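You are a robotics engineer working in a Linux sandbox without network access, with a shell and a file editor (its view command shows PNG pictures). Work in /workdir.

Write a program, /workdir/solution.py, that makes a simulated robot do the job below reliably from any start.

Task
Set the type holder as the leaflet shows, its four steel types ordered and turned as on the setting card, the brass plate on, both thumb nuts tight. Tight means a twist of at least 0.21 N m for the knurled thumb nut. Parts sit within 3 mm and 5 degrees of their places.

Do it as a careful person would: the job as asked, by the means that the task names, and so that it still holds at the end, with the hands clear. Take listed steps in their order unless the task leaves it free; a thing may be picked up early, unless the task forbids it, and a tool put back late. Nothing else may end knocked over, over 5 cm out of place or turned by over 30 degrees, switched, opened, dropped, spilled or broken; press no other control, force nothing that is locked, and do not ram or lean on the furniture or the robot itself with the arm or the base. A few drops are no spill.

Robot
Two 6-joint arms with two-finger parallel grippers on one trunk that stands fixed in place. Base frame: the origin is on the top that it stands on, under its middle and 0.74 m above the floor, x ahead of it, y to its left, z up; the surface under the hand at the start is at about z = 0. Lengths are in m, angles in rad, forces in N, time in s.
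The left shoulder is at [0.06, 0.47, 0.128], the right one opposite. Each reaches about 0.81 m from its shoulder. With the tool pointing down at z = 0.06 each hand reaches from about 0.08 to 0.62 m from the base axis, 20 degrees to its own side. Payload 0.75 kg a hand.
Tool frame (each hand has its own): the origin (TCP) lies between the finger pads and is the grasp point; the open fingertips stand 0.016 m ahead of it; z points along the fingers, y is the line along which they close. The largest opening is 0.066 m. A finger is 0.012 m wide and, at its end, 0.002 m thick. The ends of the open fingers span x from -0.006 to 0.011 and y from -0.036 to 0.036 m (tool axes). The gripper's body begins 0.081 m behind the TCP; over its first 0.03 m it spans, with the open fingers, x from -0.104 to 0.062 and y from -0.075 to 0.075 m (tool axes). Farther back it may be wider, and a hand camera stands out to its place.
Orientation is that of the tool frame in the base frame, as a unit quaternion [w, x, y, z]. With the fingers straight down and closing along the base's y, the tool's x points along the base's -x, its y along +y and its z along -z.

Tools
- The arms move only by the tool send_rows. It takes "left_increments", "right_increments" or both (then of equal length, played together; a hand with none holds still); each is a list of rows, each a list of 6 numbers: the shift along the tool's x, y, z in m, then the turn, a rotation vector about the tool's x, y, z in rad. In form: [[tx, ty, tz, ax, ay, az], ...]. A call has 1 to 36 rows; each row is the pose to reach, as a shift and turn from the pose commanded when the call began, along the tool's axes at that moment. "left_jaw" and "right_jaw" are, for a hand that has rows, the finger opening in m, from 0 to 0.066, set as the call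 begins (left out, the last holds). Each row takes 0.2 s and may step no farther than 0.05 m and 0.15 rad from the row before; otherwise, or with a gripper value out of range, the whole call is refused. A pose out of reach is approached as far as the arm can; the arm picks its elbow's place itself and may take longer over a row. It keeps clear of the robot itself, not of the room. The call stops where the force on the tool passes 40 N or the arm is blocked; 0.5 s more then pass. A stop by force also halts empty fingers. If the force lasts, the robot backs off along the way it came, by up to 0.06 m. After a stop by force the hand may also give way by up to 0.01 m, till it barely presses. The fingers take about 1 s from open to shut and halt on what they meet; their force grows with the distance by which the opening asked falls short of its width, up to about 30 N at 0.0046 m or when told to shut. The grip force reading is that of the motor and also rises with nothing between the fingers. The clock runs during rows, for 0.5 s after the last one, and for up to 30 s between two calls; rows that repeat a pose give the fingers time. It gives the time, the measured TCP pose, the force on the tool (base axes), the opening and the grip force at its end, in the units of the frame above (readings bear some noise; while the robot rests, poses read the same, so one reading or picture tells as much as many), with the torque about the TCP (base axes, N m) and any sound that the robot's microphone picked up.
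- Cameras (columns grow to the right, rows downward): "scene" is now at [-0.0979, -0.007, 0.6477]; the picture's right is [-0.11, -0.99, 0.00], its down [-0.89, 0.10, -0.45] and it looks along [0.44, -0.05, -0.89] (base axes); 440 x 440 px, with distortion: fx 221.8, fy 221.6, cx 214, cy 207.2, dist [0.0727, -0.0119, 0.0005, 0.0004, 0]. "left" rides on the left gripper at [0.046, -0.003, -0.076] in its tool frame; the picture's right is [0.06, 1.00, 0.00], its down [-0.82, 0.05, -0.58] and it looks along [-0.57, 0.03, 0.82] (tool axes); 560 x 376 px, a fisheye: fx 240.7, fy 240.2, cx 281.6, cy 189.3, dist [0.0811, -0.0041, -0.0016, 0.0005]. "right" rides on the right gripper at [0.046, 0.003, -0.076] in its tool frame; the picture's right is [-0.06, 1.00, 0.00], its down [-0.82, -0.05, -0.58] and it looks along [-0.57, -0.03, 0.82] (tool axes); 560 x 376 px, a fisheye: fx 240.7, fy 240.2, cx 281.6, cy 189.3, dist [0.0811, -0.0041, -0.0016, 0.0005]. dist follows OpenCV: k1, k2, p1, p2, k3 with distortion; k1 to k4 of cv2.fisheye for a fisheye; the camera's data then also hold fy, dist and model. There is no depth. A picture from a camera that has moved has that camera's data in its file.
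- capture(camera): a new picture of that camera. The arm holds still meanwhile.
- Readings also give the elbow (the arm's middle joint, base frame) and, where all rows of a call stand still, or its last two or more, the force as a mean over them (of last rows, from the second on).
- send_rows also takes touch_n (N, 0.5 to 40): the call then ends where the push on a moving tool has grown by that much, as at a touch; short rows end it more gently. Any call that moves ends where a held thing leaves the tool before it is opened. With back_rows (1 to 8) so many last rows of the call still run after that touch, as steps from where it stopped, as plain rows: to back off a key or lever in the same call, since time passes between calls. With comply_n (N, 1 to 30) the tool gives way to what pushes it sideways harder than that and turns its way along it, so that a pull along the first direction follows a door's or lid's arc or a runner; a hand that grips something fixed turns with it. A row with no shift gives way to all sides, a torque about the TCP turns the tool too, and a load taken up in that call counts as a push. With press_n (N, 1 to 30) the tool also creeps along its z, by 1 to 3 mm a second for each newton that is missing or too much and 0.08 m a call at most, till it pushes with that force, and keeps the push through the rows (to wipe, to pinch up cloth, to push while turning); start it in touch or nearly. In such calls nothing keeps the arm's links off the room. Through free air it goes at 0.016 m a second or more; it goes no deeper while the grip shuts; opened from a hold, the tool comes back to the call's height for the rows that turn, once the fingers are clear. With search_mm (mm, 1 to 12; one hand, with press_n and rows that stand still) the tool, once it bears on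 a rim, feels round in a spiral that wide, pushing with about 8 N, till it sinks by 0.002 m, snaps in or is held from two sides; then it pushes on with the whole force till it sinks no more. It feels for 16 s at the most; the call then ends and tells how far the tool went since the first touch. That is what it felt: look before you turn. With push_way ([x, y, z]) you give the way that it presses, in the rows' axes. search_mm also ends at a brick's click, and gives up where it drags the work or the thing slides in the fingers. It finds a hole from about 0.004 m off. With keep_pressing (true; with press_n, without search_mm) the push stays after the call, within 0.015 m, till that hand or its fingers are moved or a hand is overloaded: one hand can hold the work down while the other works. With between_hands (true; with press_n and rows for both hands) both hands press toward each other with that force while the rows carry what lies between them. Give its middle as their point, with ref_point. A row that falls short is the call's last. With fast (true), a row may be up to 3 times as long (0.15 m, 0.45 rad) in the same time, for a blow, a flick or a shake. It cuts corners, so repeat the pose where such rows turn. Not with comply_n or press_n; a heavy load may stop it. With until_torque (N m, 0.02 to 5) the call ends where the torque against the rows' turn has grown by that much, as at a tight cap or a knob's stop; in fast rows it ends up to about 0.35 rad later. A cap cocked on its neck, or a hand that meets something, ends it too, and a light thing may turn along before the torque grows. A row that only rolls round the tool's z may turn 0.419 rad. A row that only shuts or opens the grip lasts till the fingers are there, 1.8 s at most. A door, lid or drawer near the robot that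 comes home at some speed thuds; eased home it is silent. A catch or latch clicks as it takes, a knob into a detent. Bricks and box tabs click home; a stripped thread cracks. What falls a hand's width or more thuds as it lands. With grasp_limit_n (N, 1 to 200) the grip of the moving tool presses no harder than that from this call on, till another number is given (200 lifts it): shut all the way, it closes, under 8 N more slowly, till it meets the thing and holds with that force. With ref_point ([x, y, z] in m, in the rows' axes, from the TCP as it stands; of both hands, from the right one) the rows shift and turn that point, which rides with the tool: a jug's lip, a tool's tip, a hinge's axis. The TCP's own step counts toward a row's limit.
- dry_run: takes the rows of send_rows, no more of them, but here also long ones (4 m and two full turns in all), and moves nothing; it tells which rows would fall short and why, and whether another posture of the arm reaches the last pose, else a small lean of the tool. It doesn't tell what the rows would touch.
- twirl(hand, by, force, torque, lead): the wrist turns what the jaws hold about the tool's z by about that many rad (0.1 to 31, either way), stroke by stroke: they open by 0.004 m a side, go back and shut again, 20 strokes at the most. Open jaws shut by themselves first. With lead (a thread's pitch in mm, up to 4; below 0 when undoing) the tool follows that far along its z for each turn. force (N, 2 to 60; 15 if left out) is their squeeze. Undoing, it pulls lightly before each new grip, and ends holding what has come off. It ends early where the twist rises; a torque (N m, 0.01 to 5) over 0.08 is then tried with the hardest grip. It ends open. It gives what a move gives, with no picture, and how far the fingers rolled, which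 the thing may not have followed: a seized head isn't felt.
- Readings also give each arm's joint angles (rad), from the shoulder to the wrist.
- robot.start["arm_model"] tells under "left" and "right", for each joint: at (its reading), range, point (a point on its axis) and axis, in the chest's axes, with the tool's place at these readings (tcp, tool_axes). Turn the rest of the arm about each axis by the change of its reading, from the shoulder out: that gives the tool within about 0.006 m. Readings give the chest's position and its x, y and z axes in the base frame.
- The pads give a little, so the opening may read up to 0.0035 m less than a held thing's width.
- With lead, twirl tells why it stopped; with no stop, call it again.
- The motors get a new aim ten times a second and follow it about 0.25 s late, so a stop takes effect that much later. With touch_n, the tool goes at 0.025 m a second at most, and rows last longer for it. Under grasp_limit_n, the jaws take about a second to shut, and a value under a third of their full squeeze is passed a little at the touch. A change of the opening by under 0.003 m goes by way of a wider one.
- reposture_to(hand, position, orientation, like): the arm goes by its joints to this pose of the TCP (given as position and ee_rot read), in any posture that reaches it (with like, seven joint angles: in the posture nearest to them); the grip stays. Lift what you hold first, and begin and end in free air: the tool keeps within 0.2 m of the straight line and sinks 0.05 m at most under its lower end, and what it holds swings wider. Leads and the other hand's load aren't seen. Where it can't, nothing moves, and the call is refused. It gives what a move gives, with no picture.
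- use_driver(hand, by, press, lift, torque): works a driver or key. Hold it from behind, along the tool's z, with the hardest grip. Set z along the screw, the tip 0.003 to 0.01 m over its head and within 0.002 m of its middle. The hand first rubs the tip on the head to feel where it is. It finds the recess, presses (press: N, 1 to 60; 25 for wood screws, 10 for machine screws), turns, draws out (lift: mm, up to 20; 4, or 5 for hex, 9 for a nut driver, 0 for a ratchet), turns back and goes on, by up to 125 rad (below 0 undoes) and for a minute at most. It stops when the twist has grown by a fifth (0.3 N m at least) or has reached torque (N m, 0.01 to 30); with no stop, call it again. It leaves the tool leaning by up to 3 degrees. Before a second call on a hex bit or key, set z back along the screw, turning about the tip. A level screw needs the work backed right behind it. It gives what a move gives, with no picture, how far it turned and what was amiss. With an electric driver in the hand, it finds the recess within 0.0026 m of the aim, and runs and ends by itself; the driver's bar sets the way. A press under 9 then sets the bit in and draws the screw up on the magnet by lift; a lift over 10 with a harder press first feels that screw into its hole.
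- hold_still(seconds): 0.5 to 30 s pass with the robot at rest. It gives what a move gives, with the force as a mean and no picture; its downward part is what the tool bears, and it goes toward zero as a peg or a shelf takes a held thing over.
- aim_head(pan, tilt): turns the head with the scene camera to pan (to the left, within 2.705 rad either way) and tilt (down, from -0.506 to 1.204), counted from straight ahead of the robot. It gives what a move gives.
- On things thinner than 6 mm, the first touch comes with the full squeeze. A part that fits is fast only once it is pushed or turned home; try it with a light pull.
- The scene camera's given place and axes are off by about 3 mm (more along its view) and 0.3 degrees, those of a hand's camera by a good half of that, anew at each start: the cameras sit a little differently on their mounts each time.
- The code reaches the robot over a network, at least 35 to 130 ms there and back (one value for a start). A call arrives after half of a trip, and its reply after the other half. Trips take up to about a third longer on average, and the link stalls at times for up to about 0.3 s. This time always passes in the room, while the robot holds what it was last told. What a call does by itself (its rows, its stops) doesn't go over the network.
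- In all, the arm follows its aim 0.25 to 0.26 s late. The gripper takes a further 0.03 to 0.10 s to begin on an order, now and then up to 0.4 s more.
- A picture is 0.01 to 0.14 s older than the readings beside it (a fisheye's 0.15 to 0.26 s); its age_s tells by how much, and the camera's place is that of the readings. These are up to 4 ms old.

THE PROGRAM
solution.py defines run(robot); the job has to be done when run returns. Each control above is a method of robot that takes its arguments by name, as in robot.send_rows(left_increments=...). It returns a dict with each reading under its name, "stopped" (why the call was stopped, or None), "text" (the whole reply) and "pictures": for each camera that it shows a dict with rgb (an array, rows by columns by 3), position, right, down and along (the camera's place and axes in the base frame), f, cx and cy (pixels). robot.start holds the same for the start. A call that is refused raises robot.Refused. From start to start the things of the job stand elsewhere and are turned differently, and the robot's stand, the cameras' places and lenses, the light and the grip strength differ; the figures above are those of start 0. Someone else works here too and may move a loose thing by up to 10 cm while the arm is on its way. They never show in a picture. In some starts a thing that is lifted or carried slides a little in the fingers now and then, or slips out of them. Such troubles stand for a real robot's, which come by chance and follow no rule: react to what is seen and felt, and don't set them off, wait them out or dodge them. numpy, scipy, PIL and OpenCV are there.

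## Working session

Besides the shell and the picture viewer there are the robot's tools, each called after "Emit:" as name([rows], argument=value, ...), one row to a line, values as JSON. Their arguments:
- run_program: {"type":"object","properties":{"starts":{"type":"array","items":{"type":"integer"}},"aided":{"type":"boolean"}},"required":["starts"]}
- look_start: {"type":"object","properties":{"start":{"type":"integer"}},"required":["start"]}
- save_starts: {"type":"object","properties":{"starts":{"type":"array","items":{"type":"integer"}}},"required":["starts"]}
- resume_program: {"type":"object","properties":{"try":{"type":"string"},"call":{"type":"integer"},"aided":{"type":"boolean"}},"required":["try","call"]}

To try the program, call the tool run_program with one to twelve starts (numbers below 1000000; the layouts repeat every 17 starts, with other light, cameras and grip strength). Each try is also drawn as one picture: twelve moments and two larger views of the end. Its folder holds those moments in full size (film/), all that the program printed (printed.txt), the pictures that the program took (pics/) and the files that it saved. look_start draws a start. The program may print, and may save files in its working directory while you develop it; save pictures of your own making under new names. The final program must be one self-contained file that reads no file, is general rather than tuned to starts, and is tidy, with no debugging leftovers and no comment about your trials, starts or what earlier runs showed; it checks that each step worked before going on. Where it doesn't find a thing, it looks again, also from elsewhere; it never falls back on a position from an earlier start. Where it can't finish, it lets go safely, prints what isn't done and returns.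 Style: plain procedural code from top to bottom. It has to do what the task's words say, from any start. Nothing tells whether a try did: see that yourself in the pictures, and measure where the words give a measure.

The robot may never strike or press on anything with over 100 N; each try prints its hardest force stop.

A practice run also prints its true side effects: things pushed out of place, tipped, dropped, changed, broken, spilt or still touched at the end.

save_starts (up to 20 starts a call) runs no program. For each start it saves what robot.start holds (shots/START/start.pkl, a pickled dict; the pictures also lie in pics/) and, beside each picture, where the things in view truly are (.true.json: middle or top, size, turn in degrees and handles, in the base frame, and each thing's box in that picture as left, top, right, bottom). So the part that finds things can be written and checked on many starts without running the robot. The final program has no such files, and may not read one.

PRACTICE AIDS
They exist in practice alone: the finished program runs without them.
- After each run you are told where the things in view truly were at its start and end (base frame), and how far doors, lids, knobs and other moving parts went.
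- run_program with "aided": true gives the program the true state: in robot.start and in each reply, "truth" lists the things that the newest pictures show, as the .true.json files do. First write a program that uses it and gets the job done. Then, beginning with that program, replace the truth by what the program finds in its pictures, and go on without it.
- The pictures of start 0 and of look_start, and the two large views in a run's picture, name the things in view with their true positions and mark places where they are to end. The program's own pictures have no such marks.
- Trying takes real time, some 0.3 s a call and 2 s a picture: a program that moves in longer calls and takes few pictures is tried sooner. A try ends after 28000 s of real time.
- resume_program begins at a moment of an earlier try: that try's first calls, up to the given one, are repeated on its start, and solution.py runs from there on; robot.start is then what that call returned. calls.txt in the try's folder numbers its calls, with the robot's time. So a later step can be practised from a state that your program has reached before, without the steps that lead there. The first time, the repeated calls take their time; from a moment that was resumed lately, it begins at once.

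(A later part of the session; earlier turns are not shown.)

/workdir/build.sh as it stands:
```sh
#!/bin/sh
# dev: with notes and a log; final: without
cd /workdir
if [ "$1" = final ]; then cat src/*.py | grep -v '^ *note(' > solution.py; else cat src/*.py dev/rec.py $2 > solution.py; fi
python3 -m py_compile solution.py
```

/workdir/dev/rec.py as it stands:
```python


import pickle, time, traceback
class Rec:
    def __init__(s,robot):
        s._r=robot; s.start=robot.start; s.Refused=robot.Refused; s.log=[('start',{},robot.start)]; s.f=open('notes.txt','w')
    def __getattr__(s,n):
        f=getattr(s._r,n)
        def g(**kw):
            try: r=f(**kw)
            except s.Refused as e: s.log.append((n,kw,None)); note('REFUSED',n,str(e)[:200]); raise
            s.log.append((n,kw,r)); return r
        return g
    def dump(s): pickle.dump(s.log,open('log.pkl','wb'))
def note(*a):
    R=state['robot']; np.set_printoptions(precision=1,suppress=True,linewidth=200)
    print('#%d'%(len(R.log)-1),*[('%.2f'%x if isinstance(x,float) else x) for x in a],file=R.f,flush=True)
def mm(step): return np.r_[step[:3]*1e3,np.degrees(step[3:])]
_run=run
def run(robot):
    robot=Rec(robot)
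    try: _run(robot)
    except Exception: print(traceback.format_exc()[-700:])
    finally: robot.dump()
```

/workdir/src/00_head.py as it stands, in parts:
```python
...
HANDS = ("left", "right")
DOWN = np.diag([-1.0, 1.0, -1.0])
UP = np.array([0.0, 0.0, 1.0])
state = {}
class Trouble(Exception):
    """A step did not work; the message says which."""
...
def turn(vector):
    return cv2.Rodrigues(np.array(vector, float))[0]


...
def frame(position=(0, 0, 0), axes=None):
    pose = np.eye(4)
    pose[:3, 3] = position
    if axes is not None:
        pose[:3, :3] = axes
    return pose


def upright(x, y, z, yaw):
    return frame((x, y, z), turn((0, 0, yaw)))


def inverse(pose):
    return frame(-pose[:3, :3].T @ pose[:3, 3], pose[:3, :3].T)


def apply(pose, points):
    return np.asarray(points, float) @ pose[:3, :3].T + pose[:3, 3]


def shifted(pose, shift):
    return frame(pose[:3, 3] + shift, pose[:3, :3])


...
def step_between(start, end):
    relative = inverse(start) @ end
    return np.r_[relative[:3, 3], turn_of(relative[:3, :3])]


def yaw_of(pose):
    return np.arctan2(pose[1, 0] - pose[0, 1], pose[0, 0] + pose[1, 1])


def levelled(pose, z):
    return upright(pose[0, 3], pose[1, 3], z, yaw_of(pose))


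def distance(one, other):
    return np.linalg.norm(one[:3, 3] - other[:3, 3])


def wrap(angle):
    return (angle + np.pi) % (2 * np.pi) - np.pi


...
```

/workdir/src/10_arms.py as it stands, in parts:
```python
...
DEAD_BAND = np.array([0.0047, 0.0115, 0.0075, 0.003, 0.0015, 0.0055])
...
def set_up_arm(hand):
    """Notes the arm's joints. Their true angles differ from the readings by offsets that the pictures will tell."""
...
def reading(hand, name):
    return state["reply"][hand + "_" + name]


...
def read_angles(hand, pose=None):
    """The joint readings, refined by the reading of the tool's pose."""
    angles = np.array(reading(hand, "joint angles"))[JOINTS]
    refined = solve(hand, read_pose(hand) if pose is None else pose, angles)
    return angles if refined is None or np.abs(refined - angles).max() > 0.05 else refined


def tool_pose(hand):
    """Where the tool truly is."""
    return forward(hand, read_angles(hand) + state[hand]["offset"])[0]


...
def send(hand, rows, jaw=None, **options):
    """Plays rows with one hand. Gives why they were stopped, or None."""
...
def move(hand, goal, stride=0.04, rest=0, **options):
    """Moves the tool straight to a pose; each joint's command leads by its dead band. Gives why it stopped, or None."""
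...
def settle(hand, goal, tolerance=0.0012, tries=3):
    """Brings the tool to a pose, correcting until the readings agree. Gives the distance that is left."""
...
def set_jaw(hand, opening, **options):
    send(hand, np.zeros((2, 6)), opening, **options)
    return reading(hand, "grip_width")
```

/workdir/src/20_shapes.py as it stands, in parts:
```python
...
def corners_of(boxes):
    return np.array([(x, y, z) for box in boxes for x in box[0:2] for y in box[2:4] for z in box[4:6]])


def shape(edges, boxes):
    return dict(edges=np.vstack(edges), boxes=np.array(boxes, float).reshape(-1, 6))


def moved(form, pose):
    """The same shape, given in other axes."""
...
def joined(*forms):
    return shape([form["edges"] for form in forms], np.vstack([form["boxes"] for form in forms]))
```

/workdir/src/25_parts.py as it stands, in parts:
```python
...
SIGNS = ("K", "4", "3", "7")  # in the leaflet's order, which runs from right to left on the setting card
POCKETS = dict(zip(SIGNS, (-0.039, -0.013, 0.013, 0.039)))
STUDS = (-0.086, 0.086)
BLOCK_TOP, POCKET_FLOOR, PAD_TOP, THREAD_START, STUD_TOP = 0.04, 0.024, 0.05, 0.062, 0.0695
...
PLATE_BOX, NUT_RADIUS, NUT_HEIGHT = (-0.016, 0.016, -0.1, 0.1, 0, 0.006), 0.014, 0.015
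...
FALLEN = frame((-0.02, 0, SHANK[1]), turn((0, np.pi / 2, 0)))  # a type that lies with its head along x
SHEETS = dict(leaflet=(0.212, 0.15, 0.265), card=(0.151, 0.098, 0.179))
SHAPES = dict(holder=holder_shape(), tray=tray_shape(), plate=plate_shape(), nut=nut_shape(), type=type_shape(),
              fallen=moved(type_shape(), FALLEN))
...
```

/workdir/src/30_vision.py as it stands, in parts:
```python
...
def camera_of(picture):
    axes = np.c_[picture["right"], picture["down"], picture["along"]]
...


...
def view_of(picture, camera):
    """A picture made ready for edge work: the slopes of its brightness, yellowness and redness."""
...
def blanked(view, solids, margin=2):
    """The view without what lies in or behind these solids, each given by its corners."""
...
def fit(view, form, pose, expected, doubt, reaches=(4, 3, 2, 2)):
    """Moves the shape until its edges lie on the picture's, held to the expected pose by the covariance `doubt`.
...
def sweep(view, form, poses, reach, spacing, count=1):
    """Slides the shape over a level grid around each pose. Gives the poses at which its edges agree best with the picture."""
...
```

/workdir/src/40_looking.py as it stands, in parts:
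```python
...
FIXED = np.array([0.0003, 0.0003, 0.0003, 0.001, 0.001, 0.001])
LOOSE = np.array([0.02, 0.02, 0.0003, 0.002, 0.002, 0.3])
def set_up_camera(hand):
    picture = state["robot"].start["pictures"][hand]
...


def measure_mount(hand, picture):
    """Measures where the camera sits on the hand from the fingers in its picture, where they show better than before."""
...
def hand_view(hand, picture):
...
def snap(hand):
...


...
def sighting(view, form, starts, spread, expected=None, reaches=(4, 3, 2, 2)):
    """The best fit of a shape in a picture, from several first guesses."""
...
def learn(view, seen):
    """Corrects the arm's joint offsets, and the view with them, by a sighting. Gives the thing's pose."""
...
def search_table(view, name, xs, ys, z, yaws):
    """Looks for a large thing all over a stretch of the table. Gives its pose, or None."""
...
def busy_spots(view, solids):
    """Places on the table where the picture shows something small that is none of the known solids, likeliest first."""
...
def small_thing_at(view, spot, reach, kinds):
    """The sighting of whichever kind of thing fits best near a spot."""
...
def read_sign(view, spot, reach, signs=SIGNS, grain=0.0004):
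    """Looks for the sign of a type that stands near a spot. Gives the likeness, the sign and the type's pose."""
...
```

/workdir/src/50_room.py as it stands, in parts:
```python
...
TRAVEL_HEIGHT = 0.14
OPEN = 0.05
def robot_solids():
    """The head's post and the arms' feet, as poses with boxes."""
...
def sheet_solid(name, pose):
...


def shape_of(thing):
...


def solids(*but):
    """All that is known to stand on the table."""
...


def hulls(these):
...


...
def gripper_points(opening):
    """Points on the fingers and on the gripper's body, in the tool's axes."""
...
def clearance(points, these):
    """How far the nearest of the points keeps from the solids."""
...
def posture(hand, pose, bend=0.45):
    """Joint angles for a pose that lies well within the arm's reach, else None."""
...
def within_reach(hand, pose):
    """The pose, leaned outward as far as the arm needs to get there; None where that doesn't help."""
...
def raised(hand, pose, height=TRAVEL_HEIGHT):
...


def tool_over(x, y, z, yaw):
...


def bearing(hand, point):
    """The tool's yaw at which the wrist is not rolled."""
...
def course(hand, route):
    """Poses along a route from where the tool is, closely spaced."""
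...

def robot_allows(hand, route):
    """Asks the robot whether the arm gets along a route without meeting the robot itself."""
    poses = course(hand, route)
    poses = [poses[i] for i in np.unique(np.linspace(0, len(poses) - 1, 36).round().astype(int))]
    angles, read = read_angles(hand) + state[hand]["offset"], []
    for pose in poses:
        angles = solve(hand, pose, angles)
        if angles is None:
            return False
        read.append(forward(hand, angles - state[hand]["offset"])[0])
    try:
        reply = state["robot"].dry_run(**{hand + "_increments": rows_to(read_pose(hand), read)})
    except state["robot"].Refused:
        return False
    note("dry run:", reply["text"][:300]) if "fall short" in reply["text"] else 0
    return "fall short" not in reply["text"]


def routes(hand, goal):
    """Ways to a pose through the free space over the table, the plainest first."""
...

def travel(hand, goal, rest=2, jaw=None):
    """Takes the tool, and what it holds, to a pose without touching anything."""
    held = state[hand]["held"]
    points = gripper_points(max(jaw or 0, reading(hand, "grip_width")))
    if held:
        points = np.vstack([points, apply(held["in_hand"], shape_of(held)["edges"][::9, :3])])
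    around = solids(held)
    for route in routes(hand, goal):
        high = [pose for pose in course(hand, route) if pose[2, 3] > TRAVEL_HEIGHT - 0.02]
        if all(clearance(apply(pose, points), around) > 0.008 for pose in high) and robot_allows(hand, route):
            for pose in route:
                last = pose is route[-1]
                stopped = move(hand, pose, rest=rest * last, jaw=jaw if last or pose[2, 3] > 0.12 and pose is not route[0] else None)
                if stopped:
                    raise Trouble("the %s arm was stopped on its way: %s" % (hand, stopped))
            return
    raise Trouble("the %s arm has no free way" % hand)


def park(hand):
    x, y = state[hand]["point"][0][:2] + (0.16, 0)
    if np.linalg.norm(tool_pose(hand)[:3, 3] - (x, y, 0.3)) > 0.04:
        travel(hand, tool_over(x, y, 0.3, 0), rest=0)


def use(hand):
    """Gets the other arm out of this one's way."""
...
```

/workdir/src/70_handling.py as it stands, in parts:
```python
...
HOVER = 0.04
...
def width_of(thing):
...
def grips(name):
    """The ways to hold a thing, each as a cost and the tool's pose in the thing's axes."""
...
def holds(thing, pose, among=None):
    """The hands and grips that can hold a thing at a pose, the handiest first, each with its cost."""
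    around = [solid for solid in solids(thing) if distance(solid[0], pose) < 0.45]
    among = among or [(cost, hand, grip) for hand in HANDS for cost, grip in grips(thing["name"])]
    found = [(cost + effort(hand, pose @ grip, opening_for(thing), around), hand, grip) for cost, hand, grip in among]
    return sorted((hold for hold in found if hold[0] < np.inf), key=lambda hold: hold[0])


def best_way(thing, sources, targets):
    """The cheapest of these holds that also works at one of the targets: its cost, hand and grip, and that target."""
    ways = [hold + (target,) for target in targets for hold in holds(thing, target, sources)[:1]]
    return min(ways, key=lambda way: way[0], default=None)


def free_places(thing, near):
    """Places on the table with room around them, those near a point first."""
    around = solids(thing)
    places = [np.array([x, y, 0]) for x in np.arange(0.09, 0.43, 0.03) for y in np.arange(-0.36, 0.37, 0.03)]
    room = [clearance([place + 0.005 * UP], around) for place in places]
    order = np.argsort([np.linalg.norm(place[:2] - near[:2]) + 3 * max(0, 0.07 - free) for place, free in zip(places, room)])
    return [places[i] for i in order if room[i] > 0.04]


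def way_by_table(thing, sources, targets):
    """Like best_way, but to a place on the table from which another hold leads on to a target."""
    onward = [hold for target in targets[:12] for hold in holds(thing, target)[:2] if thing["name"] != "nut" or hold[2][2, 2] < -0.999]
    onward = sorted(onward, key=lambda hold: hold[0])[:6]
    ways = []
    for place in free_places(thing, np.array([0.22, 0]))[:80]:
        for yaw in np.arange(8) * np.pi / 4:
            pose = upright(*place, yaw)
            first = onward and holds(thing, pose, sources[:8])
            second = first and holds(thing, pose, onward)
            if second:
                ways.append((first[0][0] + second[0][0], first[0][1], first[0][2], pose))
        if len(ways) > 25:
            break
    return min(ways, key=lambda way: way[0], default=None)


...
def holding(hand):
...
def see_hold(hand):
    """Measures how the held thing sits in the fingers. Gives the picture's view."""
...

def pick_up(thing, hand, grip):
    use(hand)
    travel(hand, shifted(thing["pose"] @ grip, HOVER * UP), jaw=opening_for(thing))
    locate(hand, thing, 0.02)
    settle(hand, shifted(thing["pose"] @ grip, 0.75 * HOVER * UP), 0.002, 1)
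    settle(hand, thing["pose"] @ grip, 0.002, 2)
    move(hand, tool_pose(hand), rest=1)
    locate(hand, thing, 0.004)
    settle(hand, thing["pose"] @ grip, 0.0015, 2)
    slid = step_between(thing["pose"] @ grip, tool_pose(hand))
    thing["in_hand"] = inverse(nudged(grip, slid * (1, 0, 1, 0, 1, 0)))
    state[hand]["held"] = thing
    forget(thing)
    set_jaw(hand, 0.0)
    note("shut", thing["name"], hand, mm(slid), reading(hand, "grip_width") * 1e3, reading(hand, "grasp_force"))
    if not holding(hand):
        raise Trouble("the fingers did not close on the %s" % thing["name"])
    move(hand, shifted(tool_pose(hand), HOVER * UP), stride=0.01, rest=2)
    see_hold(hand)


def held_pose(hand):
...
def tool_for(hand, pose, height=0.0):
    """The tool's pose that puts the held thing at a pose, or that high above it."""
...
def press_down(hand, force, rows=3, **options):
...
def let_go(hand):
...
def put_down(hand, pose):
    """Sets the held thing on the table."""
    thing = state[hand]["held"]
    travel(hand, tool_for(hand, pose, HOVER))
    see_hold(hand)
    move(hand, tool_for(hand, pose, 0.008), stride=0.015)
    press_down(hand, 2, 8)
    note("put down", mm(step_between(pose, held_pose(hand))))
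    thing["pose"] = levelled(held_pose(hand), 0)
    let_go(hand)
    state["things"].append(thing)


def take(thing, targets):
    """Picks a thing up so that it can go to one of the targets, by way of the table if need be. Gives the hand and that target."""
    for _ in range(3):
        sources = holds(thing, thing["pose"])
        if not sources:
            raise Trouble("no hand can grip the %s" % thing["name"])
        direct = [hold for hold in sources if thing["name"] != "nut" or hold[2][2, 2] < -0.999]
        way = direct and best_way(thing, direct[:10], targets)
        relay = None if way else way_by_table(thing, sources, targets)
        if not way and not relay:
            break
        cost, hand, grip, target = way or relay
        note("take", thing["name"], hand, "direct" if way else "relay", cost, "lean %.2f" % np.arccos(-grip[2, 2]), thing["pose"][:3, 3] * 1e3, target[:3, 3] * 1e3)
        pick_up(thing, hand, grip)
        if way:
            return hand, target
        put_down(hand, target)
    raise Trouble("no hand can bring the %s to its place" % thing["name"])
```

```bash
cd /workdir && cat > src/60_finding.py <<'EOF'
# ---------------------------------------------------------------- finding things

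HEAD_POSES = ((0.0, 1.1), (0.3, 0.95), (-0.3, 0.95))
REST = [(-0.023, 0.023, -0.068, 0.068, 0, 0.005), (-0.023, 0.023, -0.068, -0.054, 0, 0.014), (-0.023, 0.023, 0.054, 0.068, 0, 0.014)]


def scene_view(pan, tilt):
    for hand in HANDS:
        park(hand)
    if np.abs(np.subtract(state["reply"]["head pan, tilt"], (pan, tilt))).max() > 0.02:
        state["robot"].aim_head(pan=pan, tilt=tilt)
        state["reply"] = state["robot"].hold_still(seconds=0.5)
    picture = state["robot"].capture(camera="scene")["pictures"]["scene"]
    arms = [corners_of([(-0.15, 0.12, y - 0.06, y + 0.06, 0, 0.45)]) for y in (state[hand]["point"][0][1] for hand in HANDS)]
    return blanked(view_of(picture, camera_of(picture)), arms)


def without_sheets(view):
    return blanked(view, hulls(solid for solid in state["fixed"] if solid[1][0][5] > 0.15))


def find_fixtures():
    """Finds the leaflet, the card, the holder, the tray and the plate on its rest with the scene camera."""
    wanted = dict(leaflet=((0.2, 0.6), (-0.45, 0.45), 0, np.arange(-0.5, 0.51, 0.1)),
                  card=((0.2, 0.6), (-0.45, 0.45), 0, np.arange(-0.5, 0.51, 0.1)),
                  holder=((0.05, 0.4), (-0.2, 0.3), 0, np.arange(-0.2, 0.21, 0.1)),
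                  tray=((0.05, 0.4), (0.0, 0.5), 0, [-0.15, 0, 0.15]),
                  plate=((-0.05, 0.45), (-0.45, 0.2), REST[1][5], np.arange(-1.5, 1.6, 0.2)))
    for head_pose in HEAD_POSES:
        view = scene_view(*head_pose)
        for name in list(wanted):
            pose = search_table(without_sheets(view), name, *wanted[name])
            if pose is None:
                continue
            del wanted[name]
            state[name] = pose
            if name in SHEETS:
                state["fixed"].append(sheet_solid(name, pose))
            elif name == "plate":
                state["things"].append(dict(name="plate", pose=pose))
                state["fixed"].append((levelled(pose, 0), REST))
            else:
                state["fixed"].append((pose, SHAPES[name]["boxes"]))
        if not wanted:
            break
    note("fixtures missing", list(wanted)) if wanted else 0
    if "holder" in wanted or "plate" in wanted:
        raise Trouble("the holder or the plate was not found")
    return view


def calibrate(hand):
    """Learns the arm's joint offsets from a look along the holder."""
    use(hand)
    holder, side = state["holder"], np.sign(state[hand]["point"][0][1])
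    doubt = state[hand]["doubt"]
    for along, height in ((0.085, 0.15), (0.12, 0.19), (0.06, 0.2)):
        x, y, _ = apply(holder, (0, side * along, 0))
        travel(hand, within_reach(hand, tool_over(max(x, 0.14), y, height, -side * np.pi / 2)), jaw=OPEN)
        picture = state["robot"].capture(camera=hand)["pictures"][hand]
        measure_mount(hand, picture)
        view = hand_view(hand, picture)
        guesses = [holder @ upright(0, 0, z, yaw) for yaw in np.arange(-0.1, 0.11, 0.05) for z in (-0.008, 0, 0.008)]
        seen = sighting(view, SHAPES["holder"], sweep(view, SHAPES["holder"], guesses, 0.036, 0.003, 4), FIXED, holder, (12, 8, 6, 4, 3, 2, 2))
        note("calibrate", hand, mm(step_between(holder, seen["pose"])), seen["score"])
        if seen["score"] > 0.5:
            learn(view, seen)
            state[hand]["doubt"] = doubt
            learn(view, sighting(view, SHAPES["holder"], [holder], FIXED, holder))
            return
    raise Trouble("the %s hand's camera did not find the holder" % hand)


def hover_over(spot, height, roll):
    """Takes the nearer hand over a spot, so that its camera sees what is there. Gives the hand, or None."""
    for lean in (0, 0.25, 0.5):
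        for hand in sorted(HANDS, key=lambda hand: np.linalg.norm(spot[:2] - state[hand]["point"][0][:2])):
            yaw = bearing(hand, spot)
            for more in (0, 0.8, -0.8, 1.6, -1.6):
                axes = turn((0, 0, yaw)) @ turn((0, -lean, 0)) @ turn((0, 0, roll + more)) @ DOWN
                pose = frame(spot - height * axes[:, 2], axes)
                if posture(hand, pose, 0.4) is not None and clearance(apply(pose, gripper_points(OPEN)), solids()) > 0.02:
                    use(hand)
                    route = free_route(hand, pose, OPEN)
                    if route:
                        follow(hand, route, OPEN)
                        return hand
    return None


def examine(view, spot, reach=0.022):
    """Notes the type or nut that a hand's picture shows near a spot."""
    view = blanked(view, hulls(solid for solid in solids() if solid[1][0][5] < 0.035 and distance(solid[0], frame(spot)) < 0.2), 0)
    seen = small_thing_at(view, spot, reach, ("fallen", "nut"))
    likeness, sign, pose = read_sign(view, spot, reach)
    if likeness > 0.78:
        seen = max(seen, dict(sighting(view, SHAPES[sign], [pose], LOOSE), kind=sign), key=lambda one: one["score"])
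    note("examine", spot * 1e3, seen["kind"], seen["score"], sign, float(likeness))
    if seen["score"] > 0.43:
        state["things"] = [thing for thing in state["things"] if thing["name"] != seen["kind"] or seen["kind"] not in SIGNS]
        state["things"].append(dict(name=seen["kind"], pose=levelled(learn(view, seen), spot[2])))


def count(*names):
    return sum(thing["name"] in names for thing in state["things"] + state["done"])


def all_found():
    return count("fallen", *SIGNS) >= len(SIGNS) and count("nut") >= len(STUDS)


def find_small_things(view, height=0.13, roll=0.0):
    """Looks closely at each likely spot in a picture until all types and nuts are known."""
    clear = blanked(view, hulls(solids()), 0)
    spots = [small_thing_at(clear, spot, 0.024, ("type", "fallen", "nut")) for spot in busy_spots(view, hulls(solids()))[:12]]
    for seen in spots:
        spot = seen["pose"][:3, 3] * (1, 1, 0)
        if not all_found() and seen["score"] > 0.4 and clearance([spot + 0.01 * UP], solids()) > 0.004:
            hand = hover_over(spot, height, roll)
            if hand:
                examine(snap(hand), spot)


def find_plate(view):
    """Looks for the plate on its rest or on the table."""
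    pose = search_table(without_sheets(view), "plate", (-0.05, 0.5), (-0.5, 0.4), 0.007, np.arange(-1.5, 1.6, 0.2))
    if pose is not None:
        on_rest = clearance([pose[:3, 3] * (1, 1, 0)], [(levelled(state["plate"], 0), REST)]) < 0.003
        state["things"].append(dict(name="plate", pose=levelled(pose, REST[1][5] * on_rest)))


def loose(*names):
    return [thing for thing in state["things"] if thing["name"] in names]


def find(*names):
    """The loose things with these names. Where none is known, the table is searched, each time from elsewhere."""
    for attempt, head_pose in enumerate(HEAD_POSES):
        if loose(*names):
            break
        note("search", names, attempt)
        if attempt:
            state["things"] = loose("plate")
        view = scene_view(*head_pose)
        if not count("plate"):
            find_plate(view)
        if not all_found():
            find_small_things(view, (0.13, 0.11, 0.15)[attempt], (0, 0.7, -0.7)[attempt])
    if not loose(*names):
        raise Trouble("the %s was not found" % names[0])
    return loose(*names)


EOF
python3 - <<'EOF'
s=open('src/50_room.py').read()
a=s.index('def travel'); b=s.index('def park')
s=s[:a]+'''def free_route(hand, goal, jaw=None):
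    """A way to a pose on which the tool, and what it holds, touch nothing; None where there is none."""
    held = state[hand]["held"]
    points = gripper_points(max(jaw or 0, round(reading(hand, "grip_width"), 3)))
    if held:
        points = np.vstack([points, apply(held["in_hand"], shape_of(held)["edges"][::9, :3])])
    around = solids()
    for route in routes(hand, goal):
        high = [pose for pose in course(hand, route) if pose[2, 3] > TRAVEL_HEIGHT - 0.02]
        if all(clearance(apply(pose, points), around) > 0.008 for pose in high) and robot_allows(hand, course(hand, route)):
            return route
    return None


def follow(hand, route, jaw=None):
    for pose in route:
        last = pose is route[-1]
        stopped = move(hand, pose, rest=2 * last, jaw=jaw if last or pose is not route[0] else None)
        if stopped:
            raise Trouble("the %s arm was stopped on its way (%s)" % (hand, stopped))


def travel(hand, goal, jaw=None):
    route = None if goal is None else free_route(hand, goal, jaw)
    if not route:
        raise Trouble("the %s arm has no free way" % hand)
    follow(hand, route, jaw)


'''+s[b:]
s=s.replace("tool_over(x, y, 0.3, 0), rest=0)","tool_over(x, y, 0.3, 0))")
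s=s.replace('''def robot_allows(hand, route):
    """Asks the robot whether the arm gets along a route without meeting the robot itself."""
    poses = course(hand, route)
''','''def robot_allows(hand, poses):
    """Asks the robot whether the arm gets through these poses without meeting the robot itself."""
''')
open('src/50_room.py','w').write(s)

s=open('src/70_handling.py').read()
s=s.replace('''    among = among or [(cost, hand, grip) for hand in HANDS for cost, grip in grips(thing["name"])]
''','''    if among is None:
        among = [(cost + 0.25 * state["tried"].count((hand, grip.tobytes())), hand, grip) for hand in HANDS for cost, grip in grips(thing["name"])]
''')
s=s.replace('''def best_way(thing''','''def good_for_holder(thing, these):
    """Those of the holds that do at the holder: a nut must be held straight, to be turned."""
    return [hold for hold in these if thing["name"] != "nut" or hold[2][2, 2] < -0.999]


def best_way(thing''')
s=s.replace('''for hold in holds(thing, target)[:2] if thing["name"] != "nut" or hold[2][2, 2] < -0.999]''','''for hold in good_for_holder(thing, holds(thing, target))[:2]]''')
s=s.replace('''        direct = [hold for hold in sources if thing["name"] != "nut" or hold[2][2, 2] < -0.999]
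        way = direct and best_way(thing, direct[:10], targets)''','''        way = best_way(thing, good_for_holder(thing, sources)[:12], targets)''')
s=s.replace('''def pick_up(thing, hand, grip):
    use(hand)''','''def pick_up(thing, hand, grip):
    state["tried"].append((hand, grip.tobytes()))
    use(hand)''')
s=s.replace('''    thing["pose"] = levelled(held_pose(hand), 0)
    let_go(hand)
    state["things"].append(thing)
''','''    thing["pose"] = levelled(held_pose(hand), 0)
    stood_up = thing["name"] == "fallen" and pose[2, 2] < 0.5
    spot = apply(held_pose(hand), FALLEN[:3, 3]) * (1, 1, 0)
    let_go(hand)
    if stood_up:
        hand = hover_over(spot, 0.13, 0)
        if hand:
            examine(snap(hand), spot)
    else:
        state["things"].append(thing)
''')
s+='''def stand_up(thing):
    """Stands a fallen type on its foot."""
    places = free_places(thing, np.array([0.2, 0.25 * np.sign(thing["pose"][1, 3])]), 0.06)[:24:2]
    targets = [upright(*place, yaw) @ inverse(FALLEN) for place in places for yaw in np.arange(8) * np.pi / 4]
    put_down(*take(thing, targets))


def free_hand(hand):
    """Gets a hand empty and clear after a step has gone wrong."""
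    thing = state[hand]["held"]
    if thing and not holding(hand):
        thing = state[hand]["held"] = None
        set_jaw(hand, 0.034)
    above = raised(hand, tool_pose(hand), 0.11)
    if above is not None and tool_pose(hand)[2, 3] < 0.1:
        move(hand, above, stride=0.01)
    if thing:
        hold = [(0, hand, inverse(thing["in_hand"]))]
        for place in free_places(thing, tool_pose(hand)[:3, 3], width_of(thing) * 1.5 + 0.015):
            way = best_way(thing, hold, [upright(*place, yaw) for yaw in yaw_of(held_pose(hand)) + np.arange(8) * np.pi / 4])
            if way:
                return put_down(hand, way[3])
        raise Trouble("there is no room to put the %s down" % thing["name"])


'''
s=s.replace("def free_places(thing, near):","def free_places(thing, near, least=0.04):").replace("if room[i] > 0.04]","if room[i] > least]")
s=s.replace("for target in targets[:12] for hold","for target in targets[:32] for hold")
open('src/70_handling.py','w').write(s)
EOF
cat > src/80_job.py <<'EOF'
# ---------------------------------------------------------------- setting things on the holder

def assembly():
    """The holder with what is set on it so far."""
    parts = [moved(shape_of(thing), inverse(state["holder"]) @ thing["pose"]) for thing in state["done"]]
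    for part, thing in zip(parts, state["done"]):
        part["edges"] = part["edges"][:0 if thing["name"] != "plate" else None]
    return joined(SHAPES["holder"], *parts)


def see_holder(view, reach, *others):
    """Corrects the arm's offsets by the holder in a hand's picture. Gives the corrected view."""
    hand, holder, form = view["hand"], state["holder"], assembly()
    held = state[hand]["held"]
    hiding = [(thing["pose"], shape_of(thing)["boxes"]) for thing in others] + ([(held_pose(hand), shape_of(held)["boxes"])] if held else [])
    clear = blanked(view, hulls(hiding))
    seen = sighting(clear, form, [holder] + sweep(clear, form, [holder], reach, 0.0012), FIXED, holder, (6, 4, 3, 2, 2))
    note("holder", mm(step_between(holder, seen["pose"])), seen["score"])
    if seen["score"] < 0.35:
        raise Trouble("the holder is not seen clearly")
    learn(view, seen)
    return view


def height_over(hand, seat):
    return held_pose(hand)[2, 3] - seat[2, 3]


def fit_in(hand, seat, depth):
    """Brings the held thing over its seat, which lies that deep under a rim, and feels it in."""
    travel(hand, tool_for(hand, seat, STUD_TOP + 0.012 - seat[2, 3]))
    see_holder(see_hold(hand), 0.012)
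    for attempt in range(4):
        settle(hand, tool_for(hand, seat, depth + 0.008), 0.001, 2)
        move(hand, tool_pose(hand), rest=1)
        see_holder(see_hold(hand), 0.004)
        note("off", mm(step_between(seat, held_pose(hand))))
        settle(hand, tool_for(hand, seat, depth + 0.004), 0.0008)
        note("settled", mm(step_between(seat, held_pose(hand))))
        move(hand, tool_for(hand, seat, depth - 0.006), stride=0.002)
        note("lowered", mm(step_between(seat, held_pose(hand))), reading(hand, "wrist_force"))
        if height_over(hand, seat) > depth - 0.003:
            press_down(hand, 6, search_mm=4)
        else:
            move(hand, tool_for(hand, seat, -0.001), stride=0.003, rest=1)
        note("after", mm(step_between(seat, held_pose(hand))), reading(hand, "wrist_force"))
        see_holder(see_hold(hand), 0.004)
        note("seen after", mm(step_between(seat, held_pose(hand))))
        if height_over(hand, seat) < min(0.007, depth - 0.003):
            return
        move(hand, shifted(tool_pose(hand), (depth + 0.012 - height_over(hand, seat)) * UP), stride=0.005)
    raise Trouble("the %s does not go in" % state[hand]["held"]["name"])


def seen_height(hand, thing):
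    """How far a thing on the holder is seen to stand above its pose; None where it is not seen there."""
    view = see_holder(snap(hand), 0.005, thing)
    pose, own = thing["pose"], shape_of(thing)
    around = joined(SHAPES["holder"], *[moved(shape_of(other), inverse(state["holder"]) @ other["pose"]) for other in state["done"] if other is not thing])
    form = shape([own["edges"]], np.vstack([own["boxes"], moved(around, inverse(pose) @ state["holder"])["boxes"]]) if thing["name"] != "nut" else own["boxes"])
    doubt = np.diag([0.0006, 0.0006, 0.008, 0.01, 0.01, 0.02]) ** 2
    fits = [fit(view, form, shifted(pose, z * UP), pose, doubt) for z in np.arange(-0.002, 0.013, 0.002)]
    found, score, _ = max(fits, key=lambda result: result[1])
    note("seated", thing["name"], mm(step_between(pose, found)), score)
    return found[2, 3] - pose[2, 3] if score > 0.3 else None


def set_on_holder(thing, seats, depth):
    """Sets a thing in one of these seats and sees that it stays there. Gives the hand that did it."""
    hand, seat = take(thing, seats)
    fit_in(hand, seat, depth)
    let_go(hand)
    thing["pose"] = seat
    height = seen_height(hand, thing)
    if height is None or height > 0.0035:
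        if height is not None:
            state["things"].append(dict(thing, pose=shifted(seat, height * UP)))
        raise Trouble("the %s does not sit in its place" % thing["name"])
    state["done"].append(thing)
    return hand


def set_type(sign):
    while not loose(sign):
        if not loose(sign) and find(sign, "fallen") and not loose(sign):
            stand_up(loose("fallen")[0])
    set_on_holder(loose(sign)[0], [state["holder"] @ frame((0, POCKETS[sign], POCKET_FLOOR))], BLOCK_TOP - POCKET_FLOOR)


def set_plate():
    thing = find("plate")[0]
    flip = np.pi * (abs(wrap(yaw_of(thing["pose"]) - yaw_of(state["holder"]))) > np.pi / 2)
    thing["pose"] = thing["pose"] @ upright(0, 0, 0, flip)
    set_on_holder(thing, [state["holder"] @ frame((0, 0, PAD_TOP))], STUD_TOP - PAD_TOP)


def set_nut(stud):
    place = apply(state["holder"], (0, stud, THREAD_START))
    thing = min(find("nut"), key=lambda nut: np.linalg.norm(nut["pose"][:3, 3] - place))
    thing["hand"] = set_on_holder(thing, [upright(*place, yaw) for yaw in np.arange(12) * np.pi / 6], STUD_TOP - THREAD_START)
    thing["stud"] = stud


# ---------------------------------------------------------------- tightening

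NUT_SEAT = PAD_TOP + PLATE_BOX[5]
TURNING_JAW = 0.046
TWIST = 0.35  # N m beyond the wrist's own friction; the task asks for 0.21


def roll_of(hand):
    """The wrist's angle, counted clockwise as seen from above."""
    arm = state[hand]
    return read_angles(hand)[5] * np.sign(arm["axis"][5] @ arm["tool"][:3, 2])


def rolled(hand, pose, angle):
    """The tool's pose at the same place with the wrist at that angle."""
    return tool_over(*pose[:3, 3], yaw_of(tool_pose(hand) @ frame(axes=DOWN)) + roll_of(hand) - angle)


def roll_to(hand, angle, pace, **options):
    """Rolls the wrist alone, by that much a row. Gives why it stopped, or None."""
    before, by = read_angles(hand), angle - roll_of(hand)
    count, stopped = int(abs(by) / pace) + 1, None
    for rows in np.array_split(np.arange(count), count // 36 + 1):
        stopped = stopped or send(hand, [(0, 0, 0, 0, 0, by * (i + 1) / count) for i in range(len(rows))], **options)
    lead = np.clip(state[hand]["lead"] + before - read_angles(hand), -1.5 * DEAD_BAND, 1.5 * DEAD_BAND)
    state[hand]["lead"] = np.r_[lead[:5], 0] * (not stopped)
    return stopped


def free_roll(hand, centre, sense):
    """How far the wrist can roll one way before the gripper comes near anything."""
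    points = gripper_points(TURNING_JAW)
    angles, body = [roll_of(hand)], points[points[:, 2] < -0.03]
    while sense * angles[-1] < 2.6 and clearance(apply(rolled(hand, centre, angles[-1] + sense * 0.15), body), solids()) > 0.015:
        angles.append(angles[-1] + sense * 0.15)
    while len(angles) > 1 and not robot_allows(hand, [rolled(hand, centre, angle) for angle in angles]):
        angles = angles[:max(1, len(angles) - 2)]
    return angles[-1]


def twist_home(hand, end, friction):
    """Turns the gripped nut on in small steps while the twist rises. Tells whether it got to the full twist."""
    twists = [0.0]
    while roll_of(hand) < end and (len(twists) < 8 or twists[-1] > 0.1):
        send(hand, [(0, 0, 0, 0, 0, 0.035)] * 3)
        twists.append(reading(hand, "ft_torque")[2] - friction)
        note("twist", "%.3f" % roll_of(hand), twists[-1], reading(hand, "grip_width") * 1e3, tool_pose(hand)[:3, 3] * 1e3, [l for l in state["reply"]["text"].split("\n") if "heard" in l])
        if np.mean(twists[-2:]) > TWIST:
            return True
        if len(twists) > 30:
            raise Trouble("the fingers slip on the nut")
    return False


def tighten(stud):
    """Runs a nut down its stud, stroke by stroke, until it holds the twist."""
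    nut = next(thing for thing in state["done"] if thing.get("stud") == stud)
    hand, centre = nut["hand"], frame((*nut["pose"][:2, 3], NUT_SEAT + 0.0215))
    above = shifted(nut["pose"] @ inverse(nut["in_hand"]), 0.03 * UP)
    above = tool_over(*centre[:2, 3], centre[2, 3] + 0.03, yaw_of(above @ frame(axes=DOWN)))
    if distance(tool_pose(hand), above) > 0.02:
        use(hand)
        travel(hand, above, TURNING_JAW)
    move(hand, above, jaw=TURNING_JAW, rest=2)
    see_holder(snap(hand), 0.005)
    settle(hand, frame(centre[:3, 3], above[:3, :3]), 0.0015)
    first, last = free_roll(hand, centre, -1), free_roll(hand, centre, 1)
    note("rolls", first, last)
    frictions, turned, tight = [0.1], 0.0, False
    while not tight and turned < 60 and last - first > 0.8:
        if roll_to(hand, first, 0.3):
            raise Trouble("the open fingers met something")
        settle(hand, rolled(hand, centre, first), 0.0015, 2)
        if abs(set_jaw(hand, 0.0) - 2 * NUT_RADIUS + 0.0015) > 0.003:
            raise Trouble("the fingers did not close on the nut")
        while not tight and roll_of(hand) < last - 0.1:
            stopped = roll_to(hand, last, 0.08, until_torque=0.12)
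            note("stroke", roll_of(hand), reading(hand, "ft_torque")[2], (tool_pose(hand)[:3, 3] - centre[:3, 3]) * 1e3, reading(hand, "wrist_force"), stopped and stopped[:70])
            if not stopped:
                frictions.append(reading(hand, "ft_torque")[2])
                break
            if "torque" not in stopped:
                raise Trouble("turning the nut was stopped (%s)" % stopped)
            tight = twist_home(hand, last + 0.1, max(0.08, np.median(frictions)))
        turned += roll_of(hand) - first
        set_jaw(hand, TURNING_JAW)
    move(hand, shifted(tool_pose(hand), HOVER * UP), stride=0.01, rest=2)
    height = seen_height(hand, dict(nut, pose=levelled(nut["pose"], NUT_SEAT)))
    note("tightened", tight, turned)
    if not tight or height is None or height > 0.0025:
        raise Trouble("the nut is not tight on the plate")
    nut["pose"] = levelled(nut["pose"], NUT_SEAT)


# ---------------------------------------------------------------- the job

def persist(step, *arguments):
    """Does a step; where it goes wrong, clears the hands and begins it anew."""
    for attempt in range(8):
        try:
            if attempt:
                for hand in HANDS:
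                    free_hand(hand)
            return step(*arguments)
        except Trouble as trouble:
            note("TROUBLE", trouble)
            print("Trouble: %s." % trouble)
            last = trouble
    raise last


def prepare():
    state.update(fixed=robot_solids(), things=[])
    view = find_fixtures()
    for hand in HANDS[::-1]:
        calibrate(hand)
    find_small_things(view)


def run(robot):
    cv2.setNumThreads(1)
    state.update(robot=robot, reply=robot.start, things=[], done=[], tried=[])
    for hand in HANDS:
        set_up_arm(hand)
        set_up_camera(hand)
    steps = [("finding the parts", prepare)] + [("setting the type " + sign, set_type, sign) for sign in SIGNS]
    steps.append(("putting the plate on", set_plate))
    for stud, side in zip(STUDS, ("right", "left")):
        steps += [("putting the %s nut on" % side, set_nut, stud), ("tightening the %s nut" % side, tighten, stud)]
    try:
        while steps:
            persist(*steps[0][1:])
            steps.pop(0)
    except Trouble:
        print("Not done: %s." % ", ".join(step[0] for step in steps))
    for hand in HANDS:
        free_hand(hand)
        park(hand)
    if not steps:
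        print("Done.")
EOF
./build.sh dev
```

```text
(no output)
```

Emit:
run_program(starts=[0,3,5,8])

```text
start 0: the program ran to its end; ended at 773 s after 411 calls; force stops 0; side effects: none; picture: runs/017_start0/film.png
truly, at the start (base frame, m): steel type middle [0.134, -0.033, 0.021], turned -50.0 degrees; steel type middle [0.126, 0.262, 0.021], turned 37.0 degrees; steel type middle [0.141, 0.088, 0.021], turned 11.0 degrees; steel type middle [0.176, 0.005, 0.021], turned 179.0 degrees; brass retaining plate middle [0.213, -0.29, 0.017], turned -90.0 degrees; knurled thumb nut middle [0.302, -0.286, 0.008], turned 73.0 degrees; knurled thumb nut middle [0.333, -0.058, 0.008], turned -88.0 degrees; setting card middle [0.522, 0.199, 0.089], turned -73.0 degrees; type holder leaflet middle [0.511, -0.22, 0.133], turned -85.0 degrees
truly, at the end (base frame, m): steel type middle [0.248, -0.069, 0.045], turned -90.0 degrees; steel type middle [0.248, -0.043, 0.045], turned -90.0 degrees; steel type middle [0.248, -0.017, 0.045], turned -90.0 degrees; steel type middle [0.248, 0.009, 0.045], turned -90.0 degrees; brass retaining plate middle [0.248, -0.029, 0.053], turned -90.0 degrees; knurled thumb nut middle [0.248, 0.055, 0.064], turned 72.0 degrees; knurled thumb nut middle [0.248, -0.115, 0.064], turned -116.0 degrees; type holder leaflet middle [0.511, -0.22, 0.133], turned -85.0 degrees
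Done.

start 3: the program ran to its end; ended at 979 s after 482 calls; force stops 0; side effects: none; picture: runs/017_start3/film.png
truly, at the start (base frame, m): steel type middle [0.339, 0.423, 0.021], turned -147.0 degrees; steel type middle [0.127, 0.008, 0.021], turned -97.0 degrees; steel type middle [0.345, 0.314, 0.021], turned 132.0 degrees; steel type middle [0.299, 0.225, 0.021], turned -5.0 degrees; brass retaining plate middle [0.163, -0.19, 0.017], turned -90.0 degrees; knurled thumb nut middle [0.37, 0.128, 0.008], turned -130.0 degrees; knurled thumb nut middle [0.085, -0.233, 0.008], turned 109.0 degrees; setting card middle [0.491, 0.354, 0.089], turned -109.0 degrees; type holder leaflet middle [0.46, -0.129, 0.133], turned -86.0 degrees
truly, at the end (base frame, m): steel type middle [0.198, 0.031, 0.045], turned -90.0 degrees; steel type middle [0.198, 0.057, 0.045], turned -90.0 degrees; steel type middle [0.198, 0.083, 0.045], turned -90.0 degrees; steel type middle [0.198, 0.109, 0.045], turned -90.0 degrees; brass retaining plate middle [0.197, 0.07, 0.053], turned -90.0 degrees; knurled thumb nut middle [0.198, -0.015, 0.064], turned -44.0 degrees; knurled thumb nut middle [0.198, 0.155, 0.064], turned 42.0 degrees; setting card middle [0.491, 0.354, 0.089], turned -109.0 degrees
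Done.

start 5: the program ran to its end; ended at 763 s after 510 calls; force stops 1, the hardest at 61 N; side effects: none; picture: runs/017_start5/film.png
truly, at the start (base frame, m): steel type middle [0.224, -0.028, 0.021], turned 68.0 degrees; steel type middle [0.191, -0.11, 0.021], turned 168.0 degrees; steel type middle [0.228, -0.091, 0.021], turned -114.0 degrees; steel type middle [0.219, 0.087, 0.021], turned -123.0 degrees; brass retaining plate middle [0.063, -0.29, 0.017], turned -90.0 degrees; knurled thumb nut middle [-0.059, -0.275, 0.008], turned 164.0 degrees; knurled thumb nut middle [0.162, -0.368, 0.008], turned 128.0 degrees; type holder leaflet middle [0.387, -0.341, 0.133], turned -97.0 degrees; setting card middle [0.351, 0.145, 0.089], turned -82.0 degrees
truly, at the end (base frame, m): steel type middle [0.098, -0.069, 0.045], turned -90.0 degrees; steel type middle [0.098, -0.043, 0.045], turned -90.0 degrees; steel type middle [0.098, -0.017, 0.045], turned -90.0 degrees; steel type middle [0.098, 0.009, 0.045], turned -90.0 degrees; brass retaining plate middle [0.097, -0.03, 0.053], turned -90.0 degrees; knurled thumb nut middle [0.098, -0.115, 0.064], turned -14.0 degrees; knurled thumb nut middle [0.162, -0.368, 0.008], turned 128.0 degrees; type holder leaflet middle [0.387, -0.341, 0.133], turned -97.0 degrees; setting card middle [0.351, 0.145, 0.089], turned -82.0 degrees
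Trouble: the nut does not sit in its place.
Trouble: the fingers did not close on the nut.
Trouble: the open fingers met something.
Trouble: the fingers did not close on the nut.
Trouble: the right arm has no free way.
Trouble: the right arm has no free way.
Trouble: the right arm has no free way.
Trouble: the right arm has no free way.
Trouble: the right arm has no free way.
Trouble: the right arm has no free way.
Trouble: the fingers did not close on the nut.
Not done: putting the left nut on, tightening the left nut.

start 8: the program ran to its end; ended at 1230 s after 713 calls; force stops 1, the hardest at 44 N; side effects: none; picture: runs/017_start8/film.png
truly, at the start (base frame, m): steel type middle [0.171, 0.266, 0.021], turned 135.0 degrees; steel type middle [0.216, 0.2, 0.021], turned -110.0 degrees; steel type middle [0.209, -0.045, 0.021], turned 161.0 degrees; steel type middle [0.138, 0.346, 0.009], turned -106.0 degrees; brass retaining plate middle [0.064, -0.24, 0.017], turned -89.0 degrees; knurled thumb nut middle [0.179, 0.15, 0.008], turned 49.0 degrees; knurled thumb nut middle [0.242, -0.158, 0.008], turned 16.0 degrees; type holder leaflet middle [0.43, -0.166, 0.133], turned -92.0 degrees; setting card middle [0.357, 0.254, 0.089], turned -99.0 degrees
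truly, at the end (base frame, m): steel type middle [0.098, -0.019, 0.045], turned -90.0 degrees; steel type middle [0.098, 0.007, 0.045], turned -90.0 degrees; steel type middle [0.098, 0.033, 0.045], turned -90.0 degrees; steel type middle [0.098, 0.059, 0.045], turned -90.0 degrees; brass retaining plate middle [0.098, 0.019, 0.053], turned -90.0 degrees; knurled thumb nut middle [0.098, 0.105, 0.064], turned -178.0 degrees; knurled thumb nut middle [0.098, -0.065, 0.064], turned 16.0 degrees; setting card middle [0.357, 0.254, 0.089], turned -99.0 degrees; type holder leaflet middle [0.43, -0.166, 0.133], turned -92.0 degrees
Trouble: the fingers did not close on the fallen.
Done.
```

```bash
cd /workdir; ls; ls runs | tail -20; cat dev/n.sh; cat build.sh; wc -l src/*
```

```text
__pycache__
build.sh
dev
pics
runs
shots
solution.py
src
start0
v
007_start22
007_start23
007_start24
007_start25
008_start0
009_start2
009_start3
010_start2
010_start3
011_start3
012_start2
012_start3
013_start2
014_start2
015_start2
016_start2
017_start0
017_start3
017_start5
017_start8
#!/bin/sh
# notes of a run from a pattern on, shortened
sed -n "/$2/,\$p" /workdir/runs/$1*/notes.txt | sed -e 's/stopped in row [0-9]* //; s/; the commanded pose is now the measured one//g; s/the [a-z]* tool went since the first touch/went/; s/it sank and bears again, or is held from two sides/SANK/; s/  */ /g; s/\[ /[/g' | cut -c1-${3:-230}
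#!/bin/sh
# dev: with notes and a log; final: without
cd /workdir
if [ "$1" = final ]; then cat src/*.py | grep -v '^ *note(' > solution.py; else cat src/*.py dev/rec.py $2 > solution.py; fi
python3 -m py_compile solution.py
   82 src/00_head.py
  150 src/10_arms.py
   75 src/20_shapes.py
   95 src/25_parts.py
  159 src/30_vision.py
  137 src/40_looking.py
  177 src/50_room.py
  153 src/60_finding.py
  245 src/70_handling.py
  243 src/80_job.py
 1516 total
```

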